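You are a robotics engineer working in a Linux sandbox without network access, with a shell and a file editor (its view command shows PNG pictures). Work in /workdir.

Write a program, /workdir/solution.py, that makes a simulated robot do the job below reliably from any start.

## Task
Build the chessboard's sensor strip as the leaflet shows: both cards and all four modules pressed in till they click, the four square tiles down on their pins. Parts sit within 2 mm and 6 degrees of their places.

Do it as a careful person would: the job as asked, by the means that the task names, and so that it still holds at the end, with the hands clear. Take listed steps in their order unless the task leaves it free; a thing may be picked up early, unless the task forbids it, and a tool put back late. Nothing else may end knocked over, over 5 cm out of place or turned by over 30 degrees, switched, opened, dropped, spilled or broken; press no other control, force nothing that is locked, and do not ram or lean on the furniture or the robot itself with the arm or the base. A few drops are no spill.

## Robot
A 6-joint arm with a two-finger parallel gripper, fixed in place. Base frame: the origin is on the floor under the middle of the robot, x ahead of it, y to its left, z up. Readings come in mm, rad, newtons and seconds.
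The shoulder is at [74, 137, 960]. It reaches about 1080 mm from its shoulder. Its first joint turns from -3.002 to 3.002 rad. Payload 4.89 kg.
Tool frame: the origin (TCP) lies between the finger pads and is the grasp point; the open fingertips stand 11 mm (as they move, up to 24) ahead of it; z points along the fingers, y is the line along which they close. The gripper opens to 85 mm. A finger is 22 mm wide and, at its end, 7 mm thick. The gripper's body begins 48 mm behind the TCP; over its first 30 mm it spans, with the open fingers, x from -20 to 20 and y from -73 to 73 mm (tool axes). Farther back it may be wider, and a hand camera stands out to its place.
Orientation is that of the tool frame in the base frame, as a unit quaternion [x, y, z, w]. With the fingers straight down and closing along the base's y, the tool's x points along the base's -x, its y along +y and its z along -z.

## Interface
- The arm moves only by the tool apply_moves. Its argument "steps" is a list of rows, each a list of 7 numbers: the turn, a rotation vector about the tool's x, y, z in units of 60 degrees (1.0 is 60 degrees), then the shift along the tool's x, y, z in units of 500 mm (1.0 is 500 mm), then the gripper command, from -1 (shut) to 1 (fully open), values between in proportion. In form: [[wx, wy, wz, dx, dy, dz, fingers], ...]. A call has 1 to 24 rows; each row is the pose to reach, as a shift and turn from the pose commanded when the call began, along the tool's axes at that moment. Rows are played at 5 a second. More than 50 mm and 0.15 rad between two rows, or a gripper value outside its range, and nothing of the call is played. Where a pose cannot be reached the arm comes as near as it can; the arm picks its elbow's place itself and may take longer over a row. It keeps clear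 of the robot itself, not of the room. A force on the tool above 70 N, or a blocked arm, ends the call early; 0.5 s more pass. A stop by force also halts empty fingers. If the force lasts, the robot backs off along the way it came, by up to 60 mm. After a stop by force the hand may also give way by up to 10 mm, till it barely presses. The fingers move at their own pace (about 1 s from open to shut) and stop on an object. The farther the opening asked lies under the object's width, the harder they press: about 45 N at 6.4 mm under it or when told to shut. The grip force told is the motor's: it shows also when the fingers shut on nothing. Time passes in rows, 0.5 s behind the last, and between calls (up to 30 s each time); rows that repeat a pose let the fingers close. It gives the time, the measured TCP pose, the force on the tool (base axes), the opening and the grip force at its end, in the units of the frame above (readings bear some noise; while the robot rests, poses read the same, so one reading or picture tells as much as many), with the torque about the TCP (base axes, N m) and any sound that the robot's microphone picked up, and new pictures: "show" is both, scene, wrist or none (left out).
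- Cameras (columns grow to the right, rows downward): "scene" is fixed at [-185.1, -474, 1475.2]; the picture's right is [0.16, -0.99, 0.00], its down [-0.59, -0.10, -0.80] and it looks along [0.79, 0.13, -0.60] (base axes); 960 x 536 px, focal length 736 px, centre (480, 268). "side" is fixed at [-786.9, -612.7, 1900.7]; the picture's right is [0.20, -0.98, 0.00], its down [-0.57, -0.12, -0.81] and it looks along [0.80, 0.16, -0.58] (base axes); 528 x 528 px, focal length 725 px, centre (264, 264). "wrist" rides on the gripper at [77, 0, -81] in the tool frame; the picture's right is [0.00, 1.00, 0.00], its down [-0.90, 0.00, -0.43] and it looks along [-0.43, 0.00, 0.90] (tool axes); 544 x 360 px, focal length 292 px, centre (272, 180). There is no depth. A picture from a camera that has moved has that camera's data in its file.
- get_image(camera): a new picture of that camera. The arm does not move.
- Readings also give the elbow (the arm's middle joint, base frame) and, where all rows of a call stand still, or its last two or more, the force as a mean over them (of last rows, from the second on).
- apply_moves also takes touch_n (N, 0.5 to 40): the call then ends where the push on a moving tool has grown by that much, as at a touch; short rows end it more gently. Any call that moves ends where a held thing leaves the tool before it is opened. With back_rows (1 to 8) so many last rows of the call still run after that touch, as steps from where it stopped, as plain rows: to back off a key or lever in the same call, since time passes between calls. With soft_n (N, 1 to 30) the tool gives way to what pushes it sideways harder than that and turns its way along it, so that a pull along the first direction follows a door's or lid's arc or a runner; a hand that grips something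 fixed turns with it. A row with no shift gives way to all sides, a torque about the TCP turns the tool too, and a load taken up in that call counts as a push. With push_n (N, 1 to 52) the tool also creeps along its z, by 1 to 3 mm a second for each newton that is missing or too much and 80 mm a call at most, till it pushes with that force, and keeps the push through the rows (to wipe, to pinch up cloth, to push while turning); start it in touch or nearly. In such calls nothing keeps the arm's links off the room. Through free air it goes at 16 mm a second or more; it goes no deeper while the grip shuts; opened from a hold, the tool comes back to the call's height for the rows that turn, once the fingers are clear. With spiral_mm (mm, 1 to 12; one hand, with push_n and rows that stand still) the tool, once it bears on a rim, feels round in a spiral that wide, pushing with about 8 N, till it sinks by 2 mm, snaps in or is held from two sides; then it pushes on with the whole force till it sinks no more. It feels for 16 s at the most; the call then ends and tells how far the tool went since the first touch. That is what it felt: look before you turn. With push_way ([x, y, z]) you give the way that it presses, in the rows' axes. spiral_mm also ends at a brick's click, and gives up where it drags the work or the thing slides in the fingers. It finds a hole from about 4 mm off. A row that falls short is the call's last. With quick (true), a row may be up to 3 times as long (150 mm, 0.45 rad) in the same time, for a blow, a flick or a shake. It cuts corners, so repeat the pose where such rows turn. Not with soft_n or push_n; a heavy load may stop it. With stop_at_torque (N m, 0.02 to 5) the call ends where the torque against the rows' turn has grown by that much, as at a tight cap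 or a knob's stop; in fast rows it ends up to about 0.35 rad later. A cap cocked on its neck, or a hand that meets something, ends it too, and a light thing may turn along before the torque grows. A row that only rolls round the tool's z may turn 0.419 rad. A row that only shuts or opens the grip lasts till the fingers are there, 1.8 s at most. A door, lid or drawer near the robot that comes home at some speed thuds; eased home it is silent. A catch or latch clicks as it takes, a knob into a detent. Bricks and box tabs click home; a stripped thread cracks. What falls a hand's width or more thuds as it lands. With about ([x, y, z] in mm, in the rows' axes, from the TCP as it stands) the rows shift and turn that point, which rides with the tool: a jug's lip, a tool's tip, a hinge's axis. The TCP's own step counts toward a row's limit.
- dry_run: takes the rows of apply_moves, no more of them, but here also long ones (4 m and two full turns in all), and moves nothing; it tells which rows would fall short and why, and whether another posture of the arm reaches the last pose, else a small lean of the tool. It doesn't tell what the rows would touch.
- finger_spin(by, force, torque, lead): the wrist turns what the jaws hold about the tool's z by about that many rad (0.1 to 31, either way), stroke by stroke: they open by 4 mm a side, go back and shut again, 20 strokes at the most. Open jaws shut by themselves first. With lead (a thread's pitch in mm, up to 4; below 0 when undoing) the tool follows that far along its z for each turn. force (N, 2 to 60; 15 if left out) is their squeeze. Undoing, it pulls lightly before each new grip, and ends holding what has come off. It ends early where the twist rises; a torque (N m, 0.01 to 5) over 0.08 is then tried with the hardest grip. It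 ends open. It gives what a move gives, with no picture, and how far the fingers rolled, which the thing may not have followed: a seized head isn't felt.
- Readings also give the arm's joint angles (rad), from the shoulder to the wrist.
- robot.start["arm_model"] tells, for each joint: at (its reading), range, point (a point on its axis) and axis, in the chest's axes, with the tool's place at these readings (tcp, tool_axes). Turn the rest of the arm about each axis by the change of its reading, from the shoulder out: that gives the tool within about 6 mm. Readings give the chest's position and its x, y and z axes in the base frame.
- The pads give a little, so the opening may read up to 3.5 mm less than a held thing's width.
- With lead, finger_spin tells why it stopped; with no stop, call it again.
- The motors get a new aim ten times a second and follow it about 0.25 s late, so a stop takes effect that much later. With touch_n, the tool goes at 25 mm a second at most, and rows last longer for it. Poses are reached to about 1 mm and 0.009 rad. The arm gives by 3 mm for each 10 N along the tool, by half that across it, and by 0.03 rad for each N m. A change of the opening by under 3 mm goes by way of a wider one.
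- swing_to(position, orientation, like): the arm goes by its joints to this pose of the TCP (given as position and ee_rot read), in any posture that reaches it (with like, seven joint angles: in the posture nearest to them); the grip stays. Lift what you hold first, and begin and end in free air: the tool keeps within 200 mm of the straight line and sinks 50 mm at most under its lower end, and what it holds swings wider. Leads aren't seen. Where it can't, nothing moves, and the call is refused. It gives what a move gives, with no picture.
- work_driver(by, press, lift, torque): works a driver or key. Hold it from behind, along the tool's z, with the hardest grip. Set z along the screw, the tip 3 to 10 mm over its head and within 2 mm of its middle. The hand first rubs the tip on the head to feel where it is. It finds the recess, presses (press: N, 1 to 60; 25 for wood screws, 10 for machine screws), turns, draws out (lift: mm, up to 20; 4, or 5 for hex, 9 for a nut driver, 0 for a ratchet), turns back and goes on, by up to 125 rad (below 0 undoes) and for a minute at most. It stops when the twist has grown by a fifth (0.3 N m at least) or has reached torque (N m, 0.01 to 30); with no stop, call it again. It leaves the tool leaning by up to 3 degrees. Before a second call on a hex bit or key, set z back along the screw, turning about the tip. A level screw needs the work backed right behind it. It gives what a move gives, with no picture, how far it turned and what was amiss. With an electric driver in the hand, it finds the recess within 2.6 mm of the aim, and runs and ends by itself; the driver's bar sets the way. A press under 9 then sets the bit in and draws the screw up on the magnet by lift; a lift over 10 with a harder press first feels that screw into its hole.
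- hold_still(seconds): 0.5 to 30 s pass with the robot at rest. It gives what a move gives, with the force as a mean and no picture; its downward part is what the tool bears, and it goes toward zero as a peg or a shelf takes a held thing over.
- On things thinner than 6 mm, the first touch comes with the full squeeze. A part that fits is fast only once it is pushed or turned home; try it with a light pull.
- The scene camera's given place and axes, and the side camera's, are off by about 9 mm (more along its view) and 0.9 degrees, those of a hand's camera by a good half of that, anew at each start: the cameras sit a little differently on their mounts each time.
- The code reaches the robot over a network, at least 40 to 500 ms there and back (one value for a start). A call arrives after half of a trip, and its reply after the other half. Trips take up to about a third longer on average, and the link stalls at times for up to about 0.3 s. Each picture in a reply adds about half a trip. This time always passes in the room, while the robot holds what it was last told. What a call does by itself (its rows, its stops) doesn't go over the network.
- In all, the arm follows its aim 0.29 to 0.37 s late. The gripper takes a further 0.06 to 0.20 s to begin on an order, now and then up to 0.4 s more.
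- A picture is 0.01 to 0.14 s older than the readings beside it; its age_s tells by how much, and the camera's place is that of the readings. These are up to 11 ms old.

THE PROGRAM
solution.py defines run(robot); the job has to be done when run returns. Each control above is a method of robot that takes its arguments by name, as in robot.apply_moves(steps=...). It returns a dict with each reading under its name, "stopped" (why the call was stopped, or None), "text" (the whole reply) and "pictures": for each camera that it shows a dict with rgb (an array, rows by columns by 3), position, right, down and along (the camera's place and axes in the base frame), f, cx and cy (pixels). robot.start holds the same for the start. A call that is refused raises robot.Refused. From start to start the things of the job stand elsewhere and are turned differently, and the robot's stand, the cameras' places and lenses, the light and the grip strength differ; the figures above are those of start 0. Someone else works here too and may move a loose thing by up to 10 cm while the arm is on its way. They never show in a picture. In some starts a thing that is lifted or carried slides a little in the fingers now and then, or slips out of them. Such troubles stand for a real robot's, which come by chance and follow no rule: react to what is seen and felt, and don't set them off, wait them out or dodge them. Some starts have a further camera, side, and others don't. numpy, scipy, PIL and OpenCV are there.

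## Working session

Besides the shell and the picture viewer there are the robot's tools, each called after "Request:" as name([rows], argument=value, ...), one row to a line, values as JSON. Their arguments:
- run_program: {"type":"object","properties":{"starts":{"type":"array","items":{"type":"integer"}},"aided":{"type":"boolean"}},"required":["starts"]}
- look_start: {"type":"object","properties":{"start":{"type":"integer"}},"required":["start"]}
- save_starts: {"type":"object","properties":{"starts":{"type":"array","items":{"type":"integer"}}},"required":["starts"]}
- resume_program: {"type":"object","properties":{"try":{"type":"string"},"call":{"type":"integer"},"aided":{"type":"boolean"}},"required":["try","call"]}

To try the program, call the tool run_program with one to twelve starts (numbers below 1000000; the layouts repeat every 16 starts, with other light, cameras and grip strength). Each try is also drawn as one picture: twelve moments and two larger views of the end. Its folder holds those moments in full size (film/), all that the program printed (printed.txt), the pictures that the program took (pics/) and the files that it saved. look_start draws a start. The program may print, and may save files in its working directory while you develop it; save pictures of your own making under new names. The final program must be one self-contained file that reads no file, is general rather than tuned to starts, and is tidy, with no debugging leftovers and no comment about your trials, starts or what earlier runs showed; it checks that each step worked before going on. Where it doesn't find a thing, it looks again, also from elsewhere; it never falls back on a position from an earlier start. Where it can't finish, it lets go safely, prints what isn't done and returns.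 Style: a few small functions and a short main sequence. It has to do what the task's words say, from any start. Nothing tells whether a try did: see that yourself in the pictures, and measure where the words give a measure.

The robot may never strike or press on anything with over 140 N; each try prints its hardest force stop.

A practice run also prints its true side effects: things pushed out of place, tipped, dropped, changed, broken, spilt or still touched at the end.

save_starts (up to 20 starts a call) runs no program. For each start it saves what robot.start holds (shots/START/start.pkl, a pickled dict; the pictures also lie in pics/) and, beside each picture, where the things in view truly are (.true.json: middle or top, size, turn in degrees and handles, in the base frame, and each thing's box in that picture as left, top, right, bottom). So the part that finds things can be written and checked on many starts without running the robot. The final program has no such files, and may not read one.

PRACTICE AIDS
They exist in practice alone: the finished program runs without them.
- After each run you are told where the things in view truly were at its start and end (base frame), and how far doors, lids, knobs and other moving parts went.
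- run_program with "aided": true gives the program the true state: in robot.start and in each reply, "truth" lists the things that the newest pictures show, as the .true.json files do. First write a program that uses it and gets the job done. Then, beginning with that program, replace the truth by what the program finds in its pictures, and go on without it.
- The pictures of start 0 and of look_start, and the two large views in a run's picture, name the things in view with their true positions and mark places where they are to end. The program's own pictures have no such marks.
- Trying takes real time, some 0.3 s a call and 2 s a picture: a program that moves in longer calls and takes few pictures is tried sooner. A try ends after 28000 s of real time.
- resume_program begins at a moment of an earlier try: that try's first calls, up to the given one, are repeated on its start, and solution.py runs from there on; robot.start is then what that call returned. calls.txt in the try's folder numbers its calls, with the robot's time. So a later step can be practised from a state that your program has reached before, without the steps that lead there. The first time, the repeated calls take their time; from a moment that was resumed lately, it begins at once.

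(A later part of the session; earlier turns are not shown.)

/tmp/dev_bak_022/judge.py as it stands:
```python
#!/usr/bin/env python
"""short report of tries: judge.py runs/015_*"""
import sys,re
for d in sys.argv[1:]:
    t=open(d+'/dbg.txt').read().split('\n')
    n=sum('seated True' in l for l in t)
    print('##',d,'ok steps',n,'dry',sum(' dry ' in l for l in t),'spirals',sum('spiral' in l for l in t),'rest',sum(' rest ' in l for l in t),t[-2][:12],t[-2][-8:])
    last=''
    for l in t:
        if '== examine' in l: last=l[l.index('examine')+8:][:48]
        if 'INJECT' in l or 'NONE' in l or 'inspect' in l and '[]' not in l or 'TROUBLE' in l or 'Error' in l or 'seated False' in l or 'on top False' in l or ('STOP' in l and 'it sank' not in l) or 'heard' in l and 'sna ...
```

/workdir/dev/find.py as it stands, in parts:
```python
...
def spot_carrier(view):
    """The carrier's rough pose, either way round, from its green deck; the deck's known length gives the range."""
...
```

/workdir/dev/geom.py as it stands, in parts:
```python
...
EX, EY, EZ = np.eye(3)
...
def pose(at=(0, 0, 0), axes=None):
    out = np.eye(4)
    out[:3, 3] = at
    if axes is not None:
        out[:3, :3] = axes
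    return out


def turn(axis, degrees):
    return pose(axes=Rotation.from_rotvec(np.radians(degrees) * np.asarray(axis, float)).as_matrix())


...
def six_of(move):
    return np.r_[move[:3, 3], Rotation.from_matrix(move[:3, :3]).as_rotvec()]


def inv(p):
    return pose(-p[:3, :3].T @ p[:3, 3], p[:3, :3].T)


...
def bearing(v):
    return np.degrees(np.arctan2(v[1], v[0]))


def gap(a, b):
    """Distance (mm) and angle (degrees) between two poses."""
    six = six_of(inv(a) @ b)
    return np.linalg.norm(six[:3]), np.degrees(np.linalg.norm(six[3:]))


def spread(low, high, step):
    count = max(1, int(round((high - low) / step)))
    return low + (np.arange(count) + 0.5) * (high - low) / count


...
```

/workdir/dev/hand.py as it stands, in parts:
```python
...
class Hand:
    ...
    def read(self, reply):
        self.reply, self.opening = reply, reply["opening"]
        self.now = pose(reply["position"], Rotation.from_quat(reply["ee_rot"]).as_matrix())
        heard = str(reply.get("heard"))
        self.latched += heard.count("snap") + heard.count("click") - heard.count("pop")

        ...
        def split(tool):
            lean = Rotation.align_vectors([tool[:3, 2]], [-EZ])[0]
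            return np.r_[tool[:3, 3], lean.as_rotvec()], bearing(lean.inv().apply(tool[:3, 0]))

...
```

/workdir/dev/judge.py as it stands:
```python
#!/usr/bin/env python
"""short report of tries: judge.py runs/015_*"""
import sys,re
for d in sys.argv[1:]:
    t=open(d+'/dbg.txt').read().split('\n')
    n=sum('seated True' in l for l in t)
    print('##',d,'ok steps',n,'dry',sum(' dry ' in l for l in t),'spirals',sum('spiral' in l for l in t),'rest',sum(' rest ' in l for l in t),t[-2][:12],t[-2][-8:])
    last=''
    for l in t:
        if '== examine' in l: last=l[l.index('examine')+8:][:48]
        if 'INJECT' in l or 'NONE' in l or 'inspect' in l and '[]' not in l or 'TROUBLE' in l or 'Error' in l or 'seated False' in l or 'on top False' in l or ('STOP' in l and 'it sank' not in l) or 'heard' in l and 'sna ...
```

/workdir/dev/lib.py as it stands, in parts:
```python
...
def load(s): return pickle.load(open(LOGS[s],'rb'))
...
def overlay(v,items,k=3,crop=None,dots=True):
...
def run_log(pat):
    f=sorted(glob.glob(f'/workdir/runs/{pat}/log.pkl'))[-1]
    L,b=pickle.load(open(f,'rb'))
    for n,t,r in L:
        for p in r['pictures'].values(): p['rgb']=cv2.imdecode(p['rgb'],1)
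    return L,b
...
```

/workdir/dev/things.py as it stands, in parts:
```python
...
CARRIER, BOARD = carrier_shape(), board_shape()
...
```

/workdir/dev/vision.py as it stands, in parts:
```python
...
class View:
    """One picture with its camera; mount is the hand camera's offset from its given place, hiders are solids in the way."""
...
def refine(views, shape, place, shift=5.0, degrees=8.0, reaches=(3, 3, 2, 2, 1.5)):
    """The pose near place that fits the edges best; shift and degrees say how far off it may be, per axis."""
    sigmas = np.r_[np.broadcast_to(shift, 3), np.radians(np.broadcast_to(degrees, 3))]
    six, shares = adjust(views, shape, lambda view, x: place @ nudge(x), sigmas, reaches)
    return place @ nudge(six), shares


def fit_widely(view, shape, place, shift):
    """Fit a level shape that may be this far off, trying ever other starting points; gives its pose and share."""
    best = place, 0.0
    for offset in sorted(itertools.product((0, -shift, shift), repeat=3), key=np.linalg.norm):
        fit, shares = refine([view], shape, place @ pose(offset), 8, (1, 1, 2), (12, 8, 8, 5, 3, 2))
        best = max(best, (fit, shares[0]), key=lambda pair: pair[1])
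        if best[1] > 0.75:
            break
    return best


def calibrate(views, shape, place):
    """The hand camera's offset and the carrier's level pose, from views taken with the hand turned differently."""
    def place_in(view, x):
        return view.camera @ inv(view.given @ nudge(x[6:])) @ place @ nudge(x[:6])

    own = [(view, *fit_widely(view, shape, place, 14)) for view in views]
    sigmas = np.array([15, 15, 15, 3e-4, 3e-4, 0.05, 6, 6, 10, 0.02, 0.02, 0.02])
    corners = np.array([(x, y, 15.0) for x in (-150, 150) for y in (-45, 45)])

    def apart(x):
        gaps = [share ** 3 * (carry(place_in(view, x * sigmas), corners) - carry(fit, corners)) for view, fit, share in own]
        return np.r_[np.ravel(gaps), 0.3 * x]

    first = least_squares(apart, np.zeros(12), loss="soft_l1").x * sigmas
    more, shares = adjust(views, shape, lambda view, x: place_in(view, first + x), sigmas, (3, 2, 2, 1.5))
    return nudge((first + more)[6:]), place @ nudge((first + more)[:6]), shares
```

Request:
run_program(starts=[2000,2001,2002,2003,2004,2005,2006,2007,2008,2013,2014,2015])

```text
start 2000: the program ran to its end; ended at 590 s after 224 calls; force stops 0; side effects: none; picture: runs/027_start2000/film.png
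truly, at the start (base frame, mm): dark square tile middle [804.0, -411.0, 758.0], turned -49.0 degrees; light square tile middle [858.0, -51.0, 754.0], turned 46.0 degrees; dark square tile middle [613.0, -274.0, 759.0], turned 36.0 degrees; light square tile middle [651.0, -176.0, 759.0], turned -28.0 degrees; sensor card middle [507.0, -731.0, 753.0], turned 91.0 degrees; sensor card middle [473.0, -428.0, 764.0], turned -132.0 degrees; processor module middle [512.0, -264.0, 763.0], turned 15.0 degrees; beeper middle [475.0, -614.0, 763.0], turned -64.0 degrees; orange terminal block middle [484.0, -555.0, 764.0], turned 177.0 degrees; green terminal block middle [512.0, -359.0, 764.0], turned -152.0 degrees
truly, at the end (base frame, mm): dark square tile middle [681.0, -374.0, 798.0], turned 45.0 degrees; light square tile middle [720.0, -336.0, 798.0], turned 45.0 degrees; dark square tile middle [758.0, -298.0, 798.0], turned 45.0 degrees; light square tile middle [643.0, -413.0, 798.0], turned -135.0 degrees; sensor card middle [662.0, -393.0, 781.0], turned -135.0 degrees; sensor card middle [738.0, -317.0, 781.0], turned 45.0 degrees; processor module middle [602.0, -484.0, 781.0], turned -135.0 degrees; beeper middle [563.0, -523.0, 781.0], turned -135.0 degrees; orange terminal block middle [568.0, -447.0, 782.0], turned 45.0 degrees; green terminal block middle [529.0, -487.0, 782.0], turned 45.0 degrees; strip carrier middle [652.0, -403.0, 778.0], turned -135.0 degrees; sensor kit board middle [620.0, -371.0, 750.0], turned -135.0 degrees; sensor strip leaflet middle [930.0, -539.0, 873.0], turned -133.0 degrees
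the sensor strip is built

start 2001: the program ran to its end; ended at 631 s after 254 calls; force stops 0; side effects: none; picture: runs/027_start2001/film.png
truly, at the start (base frame, mm): dark square tile middle [894.0, -117.0, 759.0], turned 80.0 degrees; light square tile middle [881.0, -238.0, 752.0], turned -74.0 degrees; dark square tile middle [420.0, -259.0, 759.0], turned -89.0 degrees; light square tile middle [595.0, -73.0, 759.0], turned 109.0 degrees; sensor card middle [450.0, -584.0, 764.0], turned 0.0 degrees; sensor card middle [615.0, -465.0, 761.0], turned -57.0 degrees; processor module middle [286.0, -494.0, 763.0], turned -106.0 degrees; beeper middle [645.0, -390.0, 763.0], turned -37.0 degrees; orange terminal block middle [395.0, -378.0, 764.0], turned 86.0 degrees; green terminal block middle [566.0, -172.0, 764.0], turned 63.0 degrees; strip carrier middle [581.0, -332.0, 778.0], turned -135.0 degrees; sensor kit board middle [549.0, -301.0, 750.0], turned -135.0 degrees; sensor strip leaflet middle [771.0, -567.0, 873.0], turned -139.0 degrees
truly, at the end (base frame, mm): dark square tile middle [687.0, -227.0, 798.0], turned -135.0 degrees; light square tile middle [649.0, -265.0, 798.0], turned 45.0 degrees; dark square tile middle [611.0, -304.0, 798.0], turned 45.0 degrees; light square tile middle [573.0, -342.0, 798.0], turned 45.0 degrees; sensor card middle [668.0, -246.0, 781.0], turned 45.0 degrees; sensor card middle [591.0, -323.0, 781.0], turned -135.0 degrees; processor module middle [532.0, -413.0, 781.0], turned -135.0 degrees; beeper middle [492.0, -453.0, 781.0], turned -136.0 degrees; orange terminal block middle [498.0, -376.0, 782.0], turned 45.0 degrees; green terminal block middle [458.0, -416.0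, 782.0], turned 45.0 degrees; strip carrier middle [581.0, -333.0, 778.0], turned -135.0 degrees; sensor kit board middle [549.0, -301.0, 750.0], turned -135.0 degrees; sensor strip leaflet middle [771.0, -567.0, 873.0], turned -139.0 degrees
dark square tile: it has been moved
the sensor strip is built

start 2002: the program ran to its end; ended at 751 s after 288 calls; force stops 0; side effects: none; picture: runs/027_start2002/film.png
truly, at the start (base frame, mm): dark square tile middle [520.0, -189.0, 759.0], turned -46.0 degrees; light square tile middle [546.0, -37.0, 759.0], turned -16.0 degrees; dark square tile middle [728.0, -146.0, 759.0], turned -154.0 degrees; light square tile middle [793.0, -32.0, 759.0], turned -153.0 degrees; sensor card middle [156.0, -372.0, 751.0], turned -159.0 degrees; sensor card middle [216.0, -317.0, 749.0], turned 42.0 degrees; processor module middle [313.0, -378.0, 763.0], turned -54.0 degrees; beeper middle [393.0, -255.0, 763.0], turned -89.0 degrees; orange terminal block middle [212.0, -458.0, 764.0], turned -66.0 degrees; green terminal block middle [345.0, -161.0, 748.0], turned 158.0 degrees; strip carrier middle [546.0, -297.0, 778.0], turned -135.0 degrees; sensor kit board middle [514.0, -265.0, 750.0], turned -135.0 degrees; sensor strip leaflet middle [689.0, -554.0, 873.0], turned -136.0 degrees
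truly, at the end (base frame, mm): dark square tile middle [575.0, -268.0, 798.0], turned 45.0 degrees; light square tile middle [614.0, -230.0, 798.0], turned 45.0 degrees; dark square tile middle [651.0, -192.0, 798.0], turned -135.0 degrees; light square tile middle [537.0, -305.0, 798.0], turned 44.0 degrees; sensor card middle [556.0, -287.0, 781.0], turned -135.0 degrees; sensor card middle [632.0, -211.0, 781.0], turned 45.0 degrees; processor module middle [496.0, -378.0, 781.0], turned -135.0 degrees; beeper middle [457.0, -417.0, 781.0], turned -136.0 degrees; orange terminal block middle [462.0, -341.0, 782.0], turned -135.0 degrees; green terminal block middle [423.0, -380.0, 782.0], turned 45.0 degrees; strip carrier middle [546.0, -297.0, 778.0], turned -135.0 degrees; sensor kit board middle [514.0, -265.0, 750.0], turned -135.0 degrees; sensor strip leaflet middle [689.0, -554.0, 873.0], turned -136.0 degrees
dark square tile: it is not where it was seen
the sensor strip is built

start 2003: the program ran to its end; ended at 932 s after 358 calls; force stops 0; side effects: none; picture: runs/027_start2003/film.png
truly, at the start (base frame, mm): dark square tile middle [673.0, -192.0, 759.0], turned -56.0 degrees; light square tile middle [751.0, -554.0, 753.0], turned -44.0 degrees; dark square tile middle [815.0, -235.0, 759.0], turned -170.0 degrees; light square tile middle [622.0, -293.0, 759.0], turned -83.0 degrees; sensor card middle [576.0, -742.0, 750.0], turned 37.0 degrees; sensor card middle [320.0, -552.0, 764.0], turned -29.0 degrees; processor module middle [429.0, -397.0, 758.0], turned -44.0 degrees; beeper middle [391.0, -589.0, 763.0], turned -98.0 degrees; orange terminal block middle [370.0, -692.0, 748.0], turned -8.0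 degrees; green terminal block middle [463.0, -330.0, 750.0], turned -119.0 degrees; sensor kit board middle [655.0, -407.0, 750.0], turned -135.0 degrees; strip carrier middle [687.0, -438.0, 778.0], turned -135.0 degrees
truly, at the end (base frame, mm): dark square tile middle [793.0, -334.0, 798.0], turned 45.0 degrees; light square tile middle [755.0, -371.0, 798.0], turned 45.0 degrees; dark square tile middle [716.0, -409.0, 798.0], turned -135.0 degrees; light square tile middle [679.0, -448.0, 798.0], turned -135.0 degrees; sensor card middle [774.0, -352.0, 781.0], turned 45.0 degrees; sensor card middle [698.0, -429.0, 781.0], turned 45.0 degrees; processor module middle [638.0, -519.0, 781.0], turned -135.0 degrees; beeper middle [599.0, -559.0, 781.0], turned -134.0 degrees; orange terminal block middle [604.0, -483.0, 782.0], turned 45.0 degrees; green terminal block middle [565.0, -522.0, 782.0], turned -135.0 degrees; strip carrier middle [688.0, -439.0, 778.0], turned -135.0 degrees; sensor kit board middle [656.0, -407.0, 750.0], turned -135.0 degrees; sensor strip leaflet middle [909.0, -638.0, 873.0], turned -135.0 degrees
dark square tile: stopped in row 14: the held thing left the tool
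dark square tile: stopped in row 8: the held thing left the tool
light square tile: stopped in row 9: the held thing left the tool
orange terminal block: stopped in row 12: the held thing left the tool
the sensor strip is built

start 2004: the program ran to its end; ended at 620 s after 234 calls; force stops 0; side effects: none; picture: runs/027_start2004/film.png
truly, at the start (base frame, mm): dark square tile middle [1006.0, -141.0, 757.0], turned 163.0 degrees; light square tile middle [818.0, -94.0, 759.0], turned -26.0 degrees; dark square tile middle [608.0, -145.0, 755.0], turned -60.0 degrees; light square tile middle [702.0, -63.0, 757.0], turned 160.0 degrees; sensor card middle [557.0, -289.0, 764.0], turned -170.0 degrees; sensor card middle [329.0, -507.0, 764.0], turned -17.0 degrees; processor module middle [467.0, -674.0, 763.0], turned -175.0 degrees; beeper middle [637.0, -247.0, 763.0], turned -69.0 degrees; orange terminal block middle [450.0, -288.0, 748.0], turned 11.0 degrees; green terminal block middle [525.0, -405.0, 764.0], turned 96.0 degrees
truly, at the end (base frame, mm): dark square tile middle [717.0, -338.0, 798.0], turned -135.0 degrees; light square tile middle [679.0, -376.0, 798.0], turned 45.0 degrees; dark square tile middle [793.0, -263.0, 798.0], turned 45.0 degrees; light square tile middle [754.0, -300.0, 798.0], turned -135.0 degrees; sensor card middle [697.0, -358.0, 781.0], turned -135.0 degrees; sensor card middle [774.0, -281.0, 781.0], turned 45.0 degrees; processor module middle [637.0, -448.0, 781.0], turned 45.0 degrees; beeper middle [597.0, -488.0, 781.0], turned -135.0 degrees; orange terminal block middle [603.0, -411.0, 782.0], turned 45.0 degrees; green terminal block middle [564.0, -451.0, 782.0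], turned 45.0 degrees; strip carrier middle [687.0, -368.0, 778.0], turned -135.0 degrees; sensor kit board middle [655.0, -336.0, 750.0], turned -135.0 degrees; sensor strip leaflet middle [980.0, -482.0, 873.0], turned -142.0 degrees
the sensor strip is built

start 2005: the program ran to its end; ended at 682 s after 253 calls; force stops 0; side effects: none; picture: runs/027_start2005/film.png
truly, at the start (base frame, mm): dark square tile middle [762.0, -110.0, 759.0], turned -143.0 degrees; light square tile middle [608.0, -191.0, 759.0], turned 105.0 degrees; dark square tile middle [910.0, -238.0, 756.0], turned -134.0 degrees; light square tile middle [935.0, -43.0, 753.0], turned 110.0 degrees; sensor card middle [472.0, -383.0, 764.0], turned 38.0 degrees; sensor card middle [547.0, -621.0, 750.0], turned 45.0 degrees; processor module middle [565.0, -532.0, 763.0], turned 134.0 degrees; beeper middle [377.0, -276.0, 749.0], turned 57.0 degrees; orange terminal block middle [260.0, -503.0, 750.0], turned 112.0 degrees; green terminal block middle [802.0, -390.0, 750.0], turned 52.0 degrees; sensor kit board middle [620.0, -301.0, 750.0], turned -135.0 degrees; strip carrier middle [652.0, -332.0, 778.0], turned -135.0 degrees
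truly, at the end (base frame, mm): dark square tile middle [758.0, -227.0, 798.0], turned -135.0 degrees; light square tile middle [720.0, -266.0, 798.0], turned -135.0 degrees; dark square tile middle [682.0, -303.0, 798.0], turned -135.0 degrees; light square tile middle [643.0, -342.0, 798.0], turned -135.0 degrees; sensor card middle [739.0, -246.0, 781.0], turned -135.0 degrees; sensor card middle [662.0, -322.0, 781.0], turned 45.0 degrees; processor module middle [603.0, -413.0, 781.0], turned 45.0 degrees; beeper middle [563.0, -453.0, 781.0], turned 45.0 degrees; orange terminal block middle [569.0, -376.0, 782.0], turned 45.0 degrees; green terminal block middle [529.0, -416.0, 782.0], turned -135.0 degrees; strip carrier middle [652.0, -333.0, 778.0], turned -135.0 degrees; sensor kit board middle [620.0, -301.0, 750.0], turned -135.0 degrees; sensor strip leaflet middle [925.0, -472.0, 873.0], turned -130.0 degrees
the sensor strip is built

start 2006: the program ran to its end; ended at 791 s after 312 calls; force stops 0; side effects: none; picture: runs/027_start2006/film.png
truly, at the start (base frame, mm): dark square tile middle [672.0, -238.0, 759.0], turned -137.0 degrees; light square tile middle [759.0, -128.0, 759.0], turned 30.0 degrees; dark square tile middle [1025.0, -266.0, 756.0], turned 153.0 degrees; light square tile middle [919.0, -95.0, 759.0], turned 53.0 degrees; sensor card middle [557.0, -357.0, 764.0], turned 6.0 degrees; sensor card middle [740.0, -521.0, 764.0], turned -104.0 degrees; processor module middle [347.0, -586.0, 757.0], turned -135.0 degrees; beeper middle [606.0, -726.0, 749.0], turned 168.0 degrees; orange terminal block middle [383.0, -537.0, 764.0], turned -31.0 degrees; green terminal block middle [462.0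, -341.0, 750.0], turned -22.0 degrees
truly, at the end (base frame, mm): dark square tile middle [828.0, -298.0, 798.0], turned -135.0 degrees; light square tile middle [713.0, -412.0, 798.0], turned 45.0 degrees; dark square tile middle [752.0, -374.0, 798.0], turned -135.0 degrees; light square tile middle [791.0, -336.0, 798.0], turned 45.0 degrees; sensor card middle [809.0, -317.0, 781.0], turned 44.0 degrees; sensor card middle [733.0, -393.0, 781.0], turned 45.0 degrees; processor module middle [673.0, -484.0, 781.0], turned -135.0 degrees; beeper middle [633.0, -523.0, 781.0], turned -134.0 degrees; orange terminal block middle [639.0, -447.0, 782.0], turned -135.0 degrees; green terminal block middle [599.0, -486.0, 782.0], turned -135.0 degrees; strip carrier middle [722.0, -403.0, 778.0], turned -135.0 degrees; sensor kit board middle [691.0, -371.0, 750.0], turned -135.0 degrees; sensor strip leaflet middle [1004.0, -545.0, 873.0], turned -132.0 degrees
sensor card: stopped in row 1: the held thing left the tool
orange terminal block: stopped in row 15: the held thing left the tool
the sensor strip is built

start 2007: the program ran to its end; ended at 701 s after 285 calls; force stops 0; side effects: none; picture: runs/027_start2007/film.png
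truly, at the start (base frame, mm): dark square tile middle [685.0, -74.0, 759.0], turned 86.0 degrees; light square tile middle [883.0, -42.0, 745.0], turned 125.0 degrees; dark square tile middle [407.0, -227.0, 759.0], turned 123.0 degrees; light square tile middle [775.0, 54.0, 752.0], turned 78.0 degrees; sensor card middle [210.0, -560.0, 750.0], turned 141.0 degrees; sensor card middle [366.0, -611.0, 764.0], turned -37.0 degrees; processor module middle [421.0, -540.0, 763.0], turned 18.0 degrees; beeper middle [409.0, -470.0, 763.0], turned 56.0 degrees; orange terminal block middle [307.0, -407.0, 764.0], turned 90.0 degrees; green terminal block middle [303.0, -222.0, 750.0], turned 112.0 degrees; sensor kit board middle [514.0, -265.0, 750.0], turned -135.0 degrees; strip carrier middle [546.0, -297.0, 778.0], turned -135.0 degrees
truly, at the end (base frame, mm): dark square tile middle [575.0, -267.0, 798.0], turned 45.0 degrees; light square tile middle [536.0, -305.0, 798.0], turned 45.0 degrees; dark square tile middle [652.0, -191.0, 798.0], turned -135.0 degrees; light square tile middle [613.0, -229.0, 798.0], turned 45.0 degrees; sensor card middle [555.0, -286.0, 781.0], turned 45.0 degrees; sensor card middle [633.0, -210.0, 781.0], turned 45.0 degrees; processor module middle [495.0, -377.0, 781.0], turned -135.0 degrees; beeper middle [455.0, -416.0, 781.0], turned 44.0 degrees; orange terminal block middle [462.0, -340.0, 782.0], turned 45.0 degrees; green terminal block middle [422.0, -379.0, 782.0], turned 45.0 degrees; strip carrier middle [545.0, -297.0, 778.0], turned -135.0 degrees; sensor kit board middle [514.0, -265.0, 750.0], turned -135.0 degrees; sensor strip leaflet middle [660.0, -575.0, 873.0], turned -133.0 degrees
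dark square tile: stopped in row 10: the held thing left the tool
the sensor strip is built

start 2008: the program ran to its end; ended at 691 s after 264 calls; force stops 0; side effects: none; picture: runs/027_start2008/film.png
truly, at the start (base frame, mm): dark square tile middle [793.0, -229.0, 759.0], turned 160.0 degrees; light square tile middle [898.0, -136.0, 745.0], turned -31.0 degrees; dark square tile middle [789.0, -52.0, 754.0], turned 151.0 degrees; light square tile middle [749.0, -402.0, 756.0], turned -45.0 degrees; sensor card middle [403.0, -594.0, 764.0], turned 101.0 degrees; sensor card middle [227.0, -582.0, 764.0], turned -107.0 degrees; processor module middle [466.0, -701.0, 749.0], turned 23.0 degrees; beeper middle [517.0, -347.0, 763.0], turned 31.0 degrees; orange terminal block middle [240.0, -487.0, 764.0], turned -27.0 degrees; green terminal block middle [380.0, -340.0, 764.0], turned -145.0 degrees; sensor kit board middle [549.0, -371.0, 750.0], turned -135.0 degrees; strip carrier middle [581.0, -403.0, 778.0], turned -135.0 degrees
truly, at the end (base frame, mm): dark square tile middle [610.0, -374.0, 798.0], turned 45.0 degrees; light square tile middle [571.0, -412.0, 798.0], turned -135.0 degrees; dark square tile middle [687.0, -297.0, 798.0], turned -135.0 degrees; light square tile middle [648.0, -336.0, 798.0], turned 45.0 degrees; sensor card middle [668.0, -316.0, 781.0], turned -135.0 degrees; sensor card middle [591.0, -393.0, 781.0], turned -135.0 degrees; processor module middle [531.0, -483.0, 781.0], turned -135.0 degrees; beeper middle [492.0, -523.0, 781.0], turned -135.0 degrees; orange terminal block middle [497.0, -447.0, 782.0], turned -135.0 degrees; green terminal block middle [458.0, -486.0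, 782.0], turned -135.0 degrees; strip carrier middle [581.0, -403.0, 778.0], turned -135.0 degrees; sensor kit board middle [549.0, -371.0, 750.0], turned -135.0 degrees; sensor strip leaflet middle [833.0, -554.0, 873.0], turned -137.0 degrees
orange terminal block: stopped in row 10: the held thing left the tool
the sensor strip is built

start 2013: the program ran to its end; ended at 593 s after 236 calls; force stops 0; side effects: none; picture: runs/027_start2013/film.png
truly, at the start (base frame, mm): dark square tile middle [907.0, -146.0, 759.0], turned 66.0 degrees; light square tile middle [616.0, -73.0, 755.0], turned 135.0 degrees; dark square tile middle [791.0, -146.0, 759.0], turned 53.0 degrees; light square tile middle [532.0, -250.0, 759.0], turned 180.0 degrees; sensor card middle [282.0, -374.0, 749.0], turned -154.0 degrees; sensor card middle [211.0, -454.0, 750.0], turned -143.0 degrees; processor module middle [585.0, -590.0, 749.0], turned -59.0 degrees; beeper middle [430.0, -700.0, 763.0], turned -161.0 degrees; orange terminal block middle [379.0, -443.0, 764.0], turned -74.0 degrees; green terminal block middle [571.0, -155.0, 764.0], turned -64.0 degrees
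truly, at the end (base frame, mm): dark square tile middle [723.0, -263.0, 798.0], turned 44.0 degrees; light square tile middle [685.0, -301.0, 798.0], turned -136.0 degrees; dark square tile middle [647.0, -339.0, 798.0], turned 45.0 degrees; light square tile middle [608.0, -377.0, 798.0], turned 45.0 degrees; sensor card middle [704.0, -282.0, 781.0], turned -135.0 degrees; sensor card middle [627.0, -358.0, 781.0], turned -135.0 degrees; processor module middle [567.0, -448.0, 781.0], turned -135.0 degrees; beeper middle [528.0, -488.0, 781.0], turned -136.0 degrees; orange terminal block middle [533.0, -412.0, 782.0], turned -135.0 degrees; green terminal block middle [494.0, -451.0, 782.0], turned -136.0 degrees; strip carrier middle [617.0, -368.0, 778.0], turned -135.0 degrees; sensor kit board middle [585.0, -336.0, 750.0], turned -135.0 degrees; sensor strip leaflet middle [836.0, -540.0, 873.0], turned -136.0 degrees
the sensor strip is built

start 2014: the program ran to its end; ended at 611 s after 252 calls; force stops 0; side effects: none; picture: runs/027_start2014/film.png
truly, at the start (base frame, mm): dark square tile middle [818.0, -57.0, 745.0], turned -125.0 degrees; light square tile middle [684.0, -122.0, 759.0], turned 89.0 degrees; dark square tile middle [388.0, -301.0, 759.0], turned 137.0 degrees; light square tile middle [469.0, -202.0, 759.0], turned 178.0 degrees; sensor card middle [618.0, -483.0, 749.0], turned 40.0 degrees; sensor card middle [406.0, -709.0, 750.0], turned 30.0 degrees; processor module middle [505.0, -550.0, 763.0], turned 73.0 degrees; beeper middle [418.0, -544.0, 763.0], turned 30.0 degrees; orange terminal block middle [203.0, -469.0, 764.0], turned -157.0 degrees; green terminal block middle [325.0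, -362.0, 764.0], turned -83.0 degrees; sensor kit board middle [514.0, -336.0, 750.0], turned -135.0 degrees; strip carrier middle [546.0, -368.0, 778.0], turned -135.0 degrees
truly, at the end (base frame, mm): dark square tile middle [575.0, -338.0, 798.0], turned -135.0 degrees; light square tile middle [613.0, -300.0, 798.0], turned -135.0 degrees; dark square tile middle [651.0, -263.0, 798.0], turned -135.0 degrees; light square tile middle [537.0, -377.0, 798.0], turned 45.0 degrees; sensor card middle [556.0, -358.0, 781.0], turned 45.0 degrees; sensor card middle [632.0, -281.0, 781.0], turned -135.0 degrees; processor module middle [496.0, -448.0, 781.0], turned 45.0 degrees; beeper middle [456.0, -488.0, 781.0], turned 45.0 degrees; orange terminal block middle [462.0, -411.0, 782.0], turned -135.0 degrees; green terminal block middle [423.0, -451.0, 782.0], turned -135.0 degrees; strip carrier middle [546.0, -368.0, 778.0], turned -135.0 degrees; sensor kit board middle [514.0, -336.0, 750.0], turned -135.0 degrees; sensor strip leaflet middle [823.0, -479.0, 873.0], turned -136.0 degrees
dark square tile: stopped in row 7: the held thing left the tool
the sensor strip is built

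start 2015: the program ran to its end; ended at 650 s after 253 calls; force stops 0; side effects: none; picture: runs/027_start2015/film.png
truly, at the start (base frame, mm): dark square tile middle [954.0, -135.0, 754.0], turned 128.0 degrees; light square tile middle [622.0, -28.0, 759.0], turned 41.0 degrees; dark square tile middle [749.0, -69.0, 759.0], turned 170.0 degrees; light square tile middle [551.0, -199.0, 759.0], turned -42.0 degrees; sensor card middle [676.0, -417.0, 750.0], turned 36.0 degrees; sensor card middle [412.0, -342.0, 764.0], turned 132.0 degrees; processor module middle [561.0, -478.0, 763.0], turned -94.0 degrees; beeper middle [295.0, -492.0, 763.0], turned 47.0 degrees; orange terminal block middle [439.0, -221.0, 764.0], turned -126.0 degrees; green terminal block middle [555.0, -576.0, 750.0], turned 149.0 degrees; sensor kit board middle [585.0, -265.0, 750.0], turned -135.0 degrees
truly, at the end (base frame, mm): dark square tile middle [722.0, -191.0, 798.0], turned -135.0 degrees; light square tile middle [685.0, -229.0, 798.0], turned 45.0 degrees; dark square tile middle [646.0, -268.0, 798.0], turned -134.0 degrees; light square tile middle [608.0, -306.0, 798.0], turned 45.0 degrees; sensor card middle [703.0, -210.0, 781.0], turned 45.0 degrees; sensor card middle [627.0, -287.0, 781.0], turned -135.0 degrees; processor module middle [567.0, -378.0, 781.0], turned -135.0 degrees; beeper middle [528.0, -417.0, 781.0], turned 46.0 degrees; orange terminal block middle [533.0, -341.0, 782.0], turned -135.0 degrees; green terminal block middle [494.0, -381.0, 782.0], turned 45.0 degrees; strip carrier middle [617.0, -297.0, 778.0], turned -135.0 degrees; sensor kit board middle [585.0, -265.0, 750.0], turned -135.0 degrees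; sensor strip leaflet middle [831.0, -503.0, 873.0], turned -131.0 degrees
dark square tile: stopped in row 6: the held thing left the tool
the sensor strip is built
```

```bash
cd /workdir; python dev/judge.py runs/027_* | grep -v blade | cut -c1-150; grep -h "survey" runs/027_*/dbg.txt | grep -oE "[a-z]{3}:[0-9.]+" | sort -t: -k2 -n | head -12; grep -h "== examine" runs/02[67]_*/dbg.txt | awk '{for(i=1;i<=NF;i++) if ($i ~ /^[0-9]\.[0-9]+$/) {print $i, $5,$6; break}}' | sort -n | head; grep -h blade runs/02[67]_*/dbg.txt | awk '{print $5}' | sort -n | head -5
```

```text
## runs/027_start2000 ok steps 10 dry 0 spirals 1 rest 0 [224 590] sa  cpu 159
## runs/027_start2001 ok steps 10 dry 0 spirals 0 rest 0 [254 631] sa  cpu 170
   [91 236] TROUBLE it has been moved | dark square tile 2.1 [  62. -122. 
## runs/027_start2002 ok steps 10 dry 0 spirals 1 rest 2 [288 751] sa  cpu 181
   [31 70]   plan NONE 5.3 | sensor card 1.59 [ 247. -175.   -4
   [107 282] TROUBLE it is not where it was seen | dark square tile 2.2 [-235.   67. 
## runs/027_start2003 ok steps 10 dry 0 spirals 0 rest 3 [358 932] sa  cpu 224
   [77 212]   STOP stopped in row 14: the held thing left the tool; the commanded pose is now the measured on | dark square tile 2.3 [-164. -139. 
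   [77 215] TROUBLE stopped in row 14: the held thing left the tool | dark square tile 2.3 [-164. -139. 
   [120 315]   STOP stopped in row 8: the held thing left the tool; the commanded pose is now the measured one | dark square tile 2.34 [-234.   -8.
   [120 318] TROUBLE stopped in row 8: the held thing left the tool | dark square tile 2.34 [-234.   -8.
   [163 421]   STOP stopped in row 9: the held thing left the tool; the commanded pose is now the measured one | light square tile 2.46 [ -57. -104
   [163 424] TROUBLE stopped in row 9: the held thing left the tool | light square tile 2.46 [ -57. -104
   [267 698]   STOP stopped in row 12: the held thing left the tool; the commanded pose is now the measured on | orange terminal block 1.72 [406.  
   [267 701] TROUBLE stopped in row 12: the held thing left the tool | orange terminal block 1.72 [406.  
## runs/027_start2004 ok steps 10 dry 0 spirals 0 rest 1 [234 620] sa  cpu 173
## runs/027_start2005 ok steps 10 dry 0 spirals 0 rest 2 [253 682] sa  cpu 181
## runs/027_start2006 ok steps 10 dry 0 spirals 0 rest 2 [312 791] sa  cpu 227
   [57 137]   STOP stopped in row 1: the held thing left the tool; the commanded pose is now the measured one | sensor card 2.15 [ 71. 141.  12.] 
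   [57 138] TROUBLE stopped in row 1: the held thing left the tool | sensor card 2.15 [ 71. 141.  12.] 
   [245 646]   STOP stopped in row 15: the held thing left the tool; the commanded pose is now the measured on | orange terminal block 1.73 [ 335. 
   [245 650] TROUBLE stopped in row 15: the held thing left the tool | orange terminal block 1.73 [ 335. 
## runs/027_start2007 ok steps 10 dry 0 spirals 0 rest 2 [285 700] sa  cpu 171
   [107 270]   STOP stopped in row 10: the held thing left the tool; the commanded pose is now the measured on | dark square tile 2.03 [  49. -103.
   [107 272] TROUBLE stopped in row 10: the held thing left the tool | dark square tile 2.03 [  49. -103.
## runs/027_start2008 ok steps 10 dry 0 spirals 0 rest 1 [264 691] sa  cpu 182
   [199 546]   STOP stopped in row 10: the held thing left the tool; the commanded pose is now the measured on | orange terminal block 1.55 [ 300. 
   [199 549] TROUBLE stopped in row 10: the held thing left the tool | orange terminal block 1.55 [ 300. 
## runs/027_start2013 ok steps 10 dry 0 spirals 0 rest 1 [236 593] sa  cpu 154
## runs/027_start2014 ok steps 10 dry 0 spirals 0 rest 0 [252 611] sa  cpu 157
   [94 229]   STOP stopped in row 7: the held thing left the tool; the commanded pose is now the measured one | dark square tile 2.13 [-412.   17.
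   [94 231] TROUBLE stopped in row 7: the held thing left the tool | dark square tile 2.13 [-412.   17.
## runs/027_start2015 ok steps 10 dry 0 spirals 1 rest 0 [253 650] sa  cpu 180
   [94 237]   STOP stopped in row 6: the held thing left the tool; the commanded pose is now the measured one | dark square tile 2.43 [-255.  -23.
   [94 239] TROUBLE stopped in row 6: the held thing left the tool | dark square tile 2.43 [-255.  -23.
sen:1.2
gre:1.4
gre:1.4
gre:1.4
gre:1.4
gre:1.4
gre:1.5
gre:1.5
gre:1.5
gre:1.5
gre:1.5
gre:1.5
1.16 green terminal
1.33 sensor card
1.38 green terminal
1.41 orange terminal
1.47 green terminal
1.47 sensor card
1.49 beeper 1.49
1.49 processor module
1.5 green terminal
1.5 green terminal
0.28
0.42
0.9
0.9
1.08
```

```bash
cd /workdir; grep -n -A14 "held thing left" runs/027_start2006/dbg.txt | cut -c1-170 | head -60; grep -h seated runs/02[67]_*/dbg.txt | sed 's/.*seated//' | tr -d '[].' | awk '{a=($2>$3?$2:$3); b=($4>$5?$4:$5); print a-b, a, b}' | sort -n | head -5;  grep -h "^\[.*cal " runs/02[67]_*/dbg.txt | sed 's/.*\[//' | sort -n | head -4
```

```text
21:[57 137]   STOP stopped in row 1: the held thing left the tool; the commanded pose is now the measured one
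22:[57 138] TROUBLE stopped in row 1: the held thing left the tool
23-[60 143]   carrier True [-0.02, -0.05, -0.02]
24-[60 143]   refound [-0.0, 0.26, -0.02] [80.7]
25-[76 165] survey 29.7 2 lig:2.4(-357,-34,5) lig:2.3(-219,-124,5) dar:2.1(-80,-108,5) dar:2.0(-311,162,2) pro:1.6(396,-90,3) gre:1.6(140,-183,0) ora:1.7(335,-100,13) bee
26-[80 201] == examine sensor card 2.02 [-19.  47.  34.] tilt 34
27-[81 201]   plan 2.5 final w 20 35 lean 34 0 tip [ 0.  -0.   7.9]
28-[83 216]     feel False  [-0.9, -0.4, -0.2]
29-[84 217]   took 19.6 [ 0.4 -0.   0.6  0.  -0.3 -0. ]
30-[85 220]   in hand [0. 0. 0.] 0.0
31-[85 220]   carrier True [-0.0, 0.01, -0.01]
32-[87 224]     feel True [ 0.2 -0.1  6.1  0.1 -0.1  0.1] [-0.3, 0.1, -0.9]
33-[88 224]   heard snap
34-[89 228]     press 16 [ 0.1 -0.   1.1  0.   0.   0.1] [0.4, 0.2, 6.2]
35-[91 232]   carrier True [0.0, -0.09, 0.01]
36-[91 232]   seated True [122. 117.  64.  54.]
--
125:[245 646]   STOP stopped in row 15: the held thing left the tool; the commanded pose is now the measured on
126:[245 650] TROUBLE stopped in row 15: the held thing left the tool
127-[248 654]   carrier True [-0.09, -0.11, 0.01]
128-[248 654]   refound [-0.38, 0.03, -0.05] [61.3]
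129-[264 676] survey 5.3 2 gre:1.6(140,-183,0) ora:1.7(217,-44,13)
130-[268 689] == examine orange terminal block 1.84 [217. -45.  14.] tilt 0
131-[269 689]   plan 3.7 final w 16 31 lean 0 0 tip [ 0.  -0.   6.4]
132-[271 702]     feel False  [0.4, -1.0, -0.6]
133-[272 704]   took 16.2 [-1.  -0.   0.1  0.  -0.  -0. ]
134-[273 707]   in hand [0. 0. 0.] 0.0
135-[273 707]   carrier True [0.49, 0.05, 0.0]
136-[275 711]     feel True [ 0.6 -0.   4.5 -0.3 -0.  -0.2] [1.1, -0.1, -0.7]
137-[276 711]   heard snap
138-[277 715]     press 16 [ 0.6  0.1  0.7  0.2 -0.1 -0.2] [-0.8, 3.6, 2.8]
139-[279 719]   carrier True [0.04, -0.27, -0.07]
140-[279 719]   seated True [93. 95. 44. 52.]
5 79 74
17 75 58
28 103 75
28 58 30
30 100 70
75. 80. 85. 21.]
76. 84. 86. 19.]
81. 82. 85. 19.]
81. 83. 90. 18.]
```

```bash
cd /workdir; grep "^\[.*cal " runs/02[67]_*/dbg.txt | cut -c1-170; grep -n "examine green terminal block 1.16" -B2 -A3 runs/02[67]_*/dbg.txt | cut -c1-220; grep "seated True \[ *7[59]" runs/02[67]_*/dbg.txt | cut -c1-200
```

```text
runs/026_start100/dbg.txt:[10 16] cal [-2.2  3.   2.2  0.4 -0.6 -0.2] [ 690.4 -366.8  755.3] [81. 83. 90. 18.]
runs/026_start100/dbg.txt:[20 38] cal [-2.7  3.   2.2  0.4 -0.5 -0.3] [ 690.5 -366.8  755.3] [81. 82. 85. 19.]
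runs/026_start100/dbg.txt:[32 62] cal [-2.4  2.8  2.1  0.3 -0.6 -0.3] [ 690.1 -367.   755.3] [76. 84. 86. 19.]
runs/026_start100/dbg.txt:[44 86] cal [-3.   3.1  1.9  0.4 -0.5 -0.4] [ 689.9 -367.3  755.6] [75. 80. 85. 21.]
runs/026_start100/dbg.txt:[64 125] cal [-4.2 -0.1  2.4  0.1 -0.7 -0.3] [ 687.  -367.1  754.7] [91. 86. 90. 88.]
runs/026_start101/dbg.txt:[10 16] cal [-0.5  2.2 -8.2 -0.4 -0.6  0.7] [ 651.6 -332.4  754.7] [86. 82. 90. 89.]
runs/026_start102/dbg.txt:[10 20] cal [-4.1  0.5 -0.1  0.1  0.4  0.1] [ 722.4 -403.9  755.5] [89. 84. 89. 86.]
runs/026_start103/dbg.txt:[10 16] cal [-7.4  0.7  5.3 -0.2  0.5  0. ] [ 545.7 -297.2  754.1] [91. 83. 91. 89.]
runs/026_start104/dbg.txt:[10 19] cal [ 2.4 -0.3  4.9  0.7 -0.3  0.2] [ 581.5 -402.6  754.5] [91. 85. 89. 88.]
runs/026_start105/dbg.txt:[10 19] cal [-3.7 -0.4  5.  -0.4  0.  -0.4] [ 510.2 -403.3  754.1] [92. 87. 92. 88.]
runs/026_start106/dbg.txt:[10 22] cal [-1.7  3.2 -5.7 -0.2 -0.3  0.1] [ 651.1 -473.5  754.7] [93. 87. 88. 91.]
runs/026_start107/dbg.txt:[10 20] cal [-4.7  0.3  3.1  0.4  0.8 -0.1] [ 510.7 -402.8  754.2] [94. 86. 90. 87.]
runs/026_start108/dbg.txt:[10 21] cal [-5.4 -1.4 -8.9  0.7 -0.1  0.2] [ 652.2 -332.2  754.9] [93. 85. 88. 89.]
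runs/026_start109/dbg.txt:[10 17] cal [ 0.9 -1.1 -5.3 -0.7 -0.  -0.6] [ 616.6 -367.5  754.6] [94. 85. 92. 89.]
runs/026_start110/dbg.txt:[10 17] cal [ 3.7 -4.  -8.1 -0.3  0.4 -0. ] [ 545.1 -367.   753.7] [89. 87. 83. 91.]
runs/026_start111/dbg.txt:[10 18] cal [-3.6 -2.2  6.1 -0.6 -0.4  0.2] [ 616.9 -297.4  754.1] [91. 88. 90. 88.]
runs/027_start2000/dbg.txt:[10 18] cal [-3.7 -7.   4.4  0.4 -0.2  0. ] [ 651.9 -403.8  753.8] [92. 88. 86. 88.]
runs/027_start2001/dbg.txt:[10 16] cal [ 0.  -3.6  1.1  0.4 -0.2  0.4] [ 580.8 -332.7  753.9] [94. 85. 87. 88.]
runs/027_start2002/dbg.txt:[10 17] cal [-1.8 -2.2 -2.2 -0.1  0.2 -0.1] [ 545.6 -297.   753.8] [87. 89. 90. 86.]
runs/027_start2003/dbg.txt:[10 19] cal [ 0.9  3.5 -7.3 -0.2  0.4 -0. ] [ 687.4 -439.   754.1] [95. 87. 93. 89.]
runs/027_start2004/dbg.txt:[10 18] cal [-4.3 -4.2  1.6  0.5  0.3 -0.2] [ 686.9 -367.6  754.9] [93. 84. 94. 92.]
runs/027_start2005/dbg.txt:[10 18] cal [-1.9  4.7 -2.4  0.3  0.3  0.5] [ 652.  -332.8  754.3] [92. 88. 85. 90.]
runs/027_start2006/dbg.txt:[10 18] cal [-6.4  5.1  6.5  0.   0.5 -0.5] [ 722.1 -403.3  754.1] [91. 87. 88. 86.]
runs/027_start2007/dbg.txt:[10 16] cal [-5.3 -3.2  9.7  0.2 -0.4 -0.1] [ 545.5 -296.2  754.2] [87. 86. 87. 87.]
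runs/027_start2008/dbg.txt:[10 18] cal [ 0.7 -1.4  0.3 -0.1 -0.4  0.4] [ 580.7 -403.1  754.4] [93. 84. 89. 91.]
runs/027_start2013/dbg.txt:[10 17] cal [ 4.3  0.2  0.3  0.4 -0.   0.7] [ 617.3 -367.7  753.9] [91. 87. 90. 89.]
runs/027_start2014/dbg.txt:[10 16] cal [ 1.   7.   8.5  0.1 -0.5  0.2] [ 545.4 -367.9  753.6] [93. 85. 84. 90.]
runs/027_start2015/dbg.txt:[10 17] cal [ 8.1 -5.  14.8 -0.   0.3 -0.2] [ 616.3 -296.6  754.1] [89. 86. 87. 88.]
runs/026_start103/dbg.txt-126-[242 593]     press 20 [  0.2  -0.6   0.1  -0.1  -0.2 179.9] [-0.7, 0.5, 2.1]
runs/026_start103/dbg.txt-127-[243 594]   on top True orange terminal block 5
runs/026_start103/dbg.txt:128:[248 610] == examine green terminal block 1.16 [ 119. -180.   -1.] tilt 0
runs/026_start103/dbg.txt-129-[249 610]   plan 2.4 final w 16 31 lean 16 16 tip [-2.   0.   6.6]
runs/026_start103/dbg.txt-130-[251 623]     feel False  [0.8, 0.2, 0.5]
runs/026_start103/dbg.txt-131-[252 625]   took 15.9 [-0.   0.   0.6  0.   0.2  0. ]
runs/026_start102/dbg.txt:[159 428]   seated True [79. 79. 21. 18.]
runs/026_start104/dbg.txt:[158 442]   seated True [75. 74. 58. 52.]
runs/026_start106/dbg.txt:[62 190]   seated True [79. 76. 74. 66.]
```

```bash
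cd /workdir/dev; cat > t_cal100.py <<'P'
from lib import *
L,b=run_log('026_start100')
print([(n,t) for n,t,r in L if n<=12])
R={n:r for n,t,r in L}
v0=View(R[2]); sp=spot_carrier(v0)
for g in (sp,sp@turn(EZ,180)):
    f,s=refine([v0],CARRIER,g,6,(0.01,0.01,2),(5,4,3,2,1.5)); print(f[:3,3],bearing(f[:3,0]),s)
rough=max((refine([v0],CARRIER,g,6,(0.01,0.01,2),(5,4,3,2,1.5)) for g in (sp,sp@turn(EZ,180))),key=lambda p:p[1][0])[0]
views=[View(R[n]) for n in (4,6,8,10)]
ims=[]
for v in views:
    f,s=fit_widely(v,CARRIER,rough,14)
    true=v.given@inv(v.given@b['mount'])@b['carrier']
    ft,st=refine([v],CARRIER,true,8,(1,1,2),(3,2))
    print('own',round(s,2),six_of(inv(true)@f)*[1,1,1,57,57,57],' start off',six_of(inv(true)@rough)*[1,1,1,57,57,57],'true share',st)
    ims.append(overlay(v,[(CARRIER,f)],k=1))
m,c,s=calibrate(views,CARRIER,rough); print(six_of(m),c[:3,3],s)
cv2.imwrite('/tmp/c100.png',np.vstack([np.hstack(ims[:2]),np.hstack(ims[2:])])[...,::-1])
P
python t_cal100.py
```

```text
[(2, 'follow'), (4, 'follow'), (6, 'follow'), (8, 'follow'), (10, 'follow'), (12, 'follow')]
[ 694.31 -360.46  757.3 ] 44.73609081173897 [0.55]
[ 694.21 -360.55  757.31] -135.27491455148203 [0.93]
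own 0.85 [-4.93  0.3  -0.04  0.09 -0.09  0.1 ]  start off [-9.32 -6.05  0.03 -0.72  0.13 -0.23] true share [0.94]
own 0.91 [-0.51  0.32 -0.09 -0.   -0.02  0.06]  start off [-3.02  1.84  1.31 -0.13 -0.65 -0.49] true share [0.91]
own 0.92 [-0.14  0.48 -0.18  0.11 -0.02  0.12]  start off [-3.02  0.16 -0.51 -0.13 -0.7   0.05] true share [0.92]
own 0.65 [-14.12   0.46  -0.28   0.18   0.07   0.11]  start off [-10.27   7.77   0.01   0.72  -0.14  -0.23] true share [0.9]
[-2.2   3.04  2.24  0.01 -0.01 -0.  ] [ 690.42 -366.79  755.31] [0.81 0.83 0.9  0.18]
```

View /tmp/c100.png

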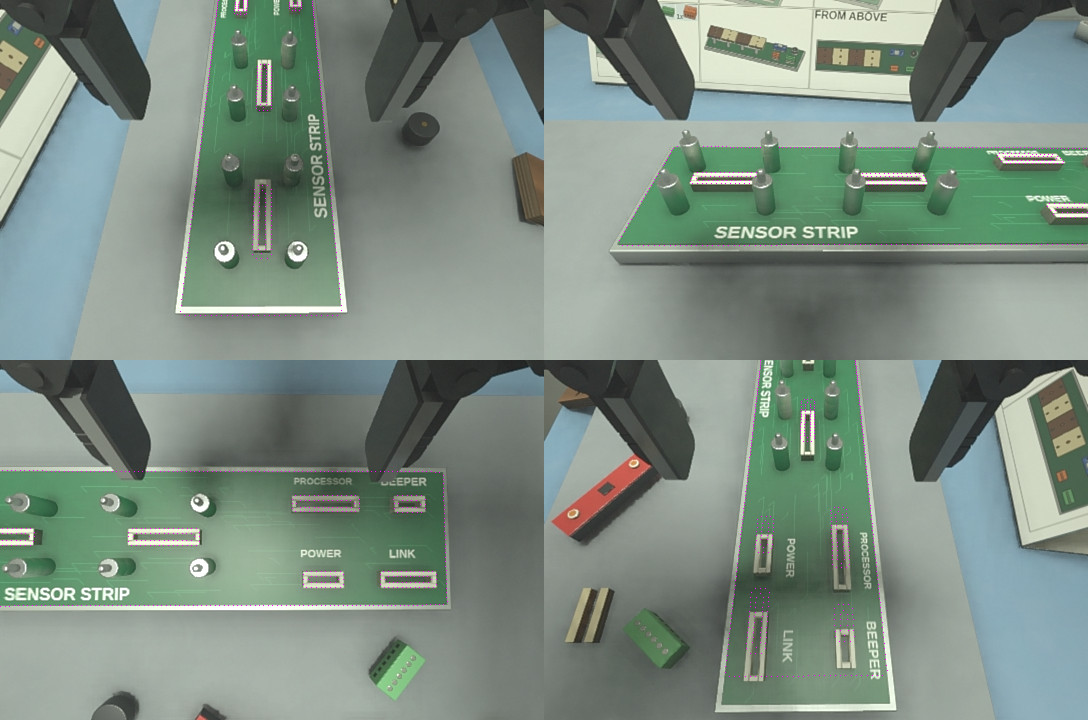

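```bash
cd /workdir/dev; cp vision.py /tmp/vision_027.py; python - <<'P'
p='vision.py'; s=open(p).read()
old=s[s.index('def fit_widely'):s.index('def calibrate')]
new='''def fit_widely(view, shape, place, shift):
    """Fit a level shape that may be this far off, first across and then along its length; gives its pose and share."""
    def best_of(near, offsets, reaches):
        fits = [refine([view], shape, near @ pose(offset), 8, (1, 1, 2), reaches) for offset in offsets]
        return max(((fit, shares[0]) for fit, shares in fits), key=lambda pair: pair[1])

    steps = (-shift, 0, shift)
    place = best_of(place, itertools.product((0,), steps, steps), (12, 8, 8, 5, 3, 2))[0]
    return best_of(place, np.outer(spread(-2 * shift, 2 * shift, 3), EX), (3, 3, 2, 2))


'''
open(p,'w').write(s.replace(old,new))
P
cat > t_calall.py <<'P'
from lib import *
import glob
rng=np.random.default_rng(int(sys.argv[1])); dirs=sorted(glob.glob('/workdir/runs/02[3567]_*/log.pkl'))[int(sys.argv[1])::2]
for d in dirs:
    L,b=pickle.load(open(d,'rb')); L=[x for x in L if x[0]<=10]
    for n,t,r in L:
        for p in r['pictures'].values(): p['rgb']=cv2.imdecode(p['rgb'],1)
    R={n:r for n,t,r in L}
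    if sorted(R)!=[2,4,6,8,10]: print(d,'skip',sorted(R)); continue
    v0=View(R[2]); sp=spot_carrier(v0)
    rough=max((refine([v0],CARRIER,g,6,(0.01,0.01,2),(5,4,3,2,1.5)) for g in (sp,sp@turn(EZ,180))),key=lambda p:p[1][0])[0]
    views=[View(R[n]) for n in (4,6,8,10)]
    out=[]
    for k in range(2):
        t=time.process_time(); m,c,s=calibrate(views,CARRIER,rough@pose(rng.normal(0,5,3)*k))
        out.append('%.1f %.1f %.2f'%(gap(m,b['mount'])[0],gap(c,b['carrier'])[0],s.min()))
    print(d.split('/')[3],' | '.join(out),round(time.process_time()-t,1),flush=True)
P
(python t_calall.py 0 > /tmp/ca0.txt & python t_calall.py 1 > /tmp/ca1.txt; wait); sort /tmp/ca0.txt /tmp/ca1.txt
```

```text
023_start32 0.0 0.5 0.85 | 0.0 0.5 0.85 9.3
023_start33 0.0 0.2 0.85 | 0.0 0.2 0.85 9.9
023_start34 0.0 0.2 0.89 | 0.0 0.2 0.89 11.4
023_start35 0.0 0.7 0.87 | 0.0 0.7 0.87 11.5
023_start36 0.0 0.2 0.84 | 0.0 0.2 0.84 11.8
023_start37 0.0 0.1 0.83 | 0.0 0.1 0.83 11.5
023_start38 0.0 0.3 0.84 | 0.0 0.3 0.84 12.2
023_start39 0.0 0.2 0.88 | 0.0 0.2 0.88 12.3
023_start40 0.0 0.4 0.85 | 0.0 0.4 0.85 11.5
023_start41 0.0 1.3 0.84 | 0.1 1.3 0.84 12.3
023_start42 0.0 0.5 0.84 | 0.0 0.5 0.84 11.3
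023_start43 0.0 0.2 0.85 | 0.0 0.2 0.85 11.2
025_start44 0.0 0.8 0.86 | 0.0 0.8 0.86 11.8
025_start45 0.0 0.8 0.88 | 0.0 0.8 0.88 11.5
025_start46 0.0 0.4 0.86 | 0.0 0.4 0.86 10.6
025_start47 0.0 0.6 0.83 | 0.0 0.6 0.83 11.4
025_start50 0.0 0.5 0.87 | 0.0 0.5 0.87 11.8
025_start57 0.0 0.3 0.86 | 0.0 0.3 0.86 11.7
026_start100 0.6 0.5 0.89 | 0.6 0.5 0.89 12.6
026_start101 0.0 0.8 0.82 | 0.0 0.8 0.82 12.2
026_start102 0.0 0.5 0.84 | 0.0 0.5 0.84 11.9
026_start103 0.0 0.2 0.83 | 0.0 0.2 0.83 10.8
026_start104 0.0 0.3 0.85 | 0.0 0.3 0.85 9.8
026_start105 0.0 0.2 0.87 | 0.0 0.2 0.87 9.8
026_start106 0.0 1.0 0.87 | 0.0 1.0 0.87 11.5
026_start107 0.0 0.2 0.86 | 0.0 0.2 0.86 10.5
026_start108 0.0 0.2 0.85 | 0.0 0.2 0.85 9.2
026_start109 0.0 0.6 0.85 | 0.0 0.6 0.85 11.2
026_start110 0.0 0.0 0.83 | 0.0 0.0 0.83 11.7
026_start111 0.0 0.2 0.88 | 0.0 0.2 0.88 11.2
027_start2000 0.0 0.1 0.86 | 0.0 0.1 0.86 12.7
027_start2001 0.0 0.3 0.85 | 0.0 0.3 0.85 12.1
027_start2002 0.0 0.0 0.86 | 0.0 0.0 0.86 11.1
027_start2003 0.0 0.3 0.87 | 0.0 0.3 0.87 11.1
027_start2004 0.0 0.6 0.84 | 0.0 0.6 0.84 11.1
027_start2005 0.0 0.5 0.85 | 0.0 0.5 0.85 11.1
027_start2006 0.0 0.2 0.86 | 0.0 0.2 0.86 11.8
027_start2007 0.0 1.0 0.86 | 0.0 1.0 0.86 12.0
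027_start2008 0.0 0.5 0.84 | 0.0 0.5 0.84 12.1
027_start2013 0.0 1.3 0.87 | 0.0 1.3 0.87 11.7
027_start2014 0.1 0.2 0.84 | 0.1 0.2 0.84 11.7
027_start2015 0.0 0.3 0.86 | 0.0 0.3 0.86 11.1
```

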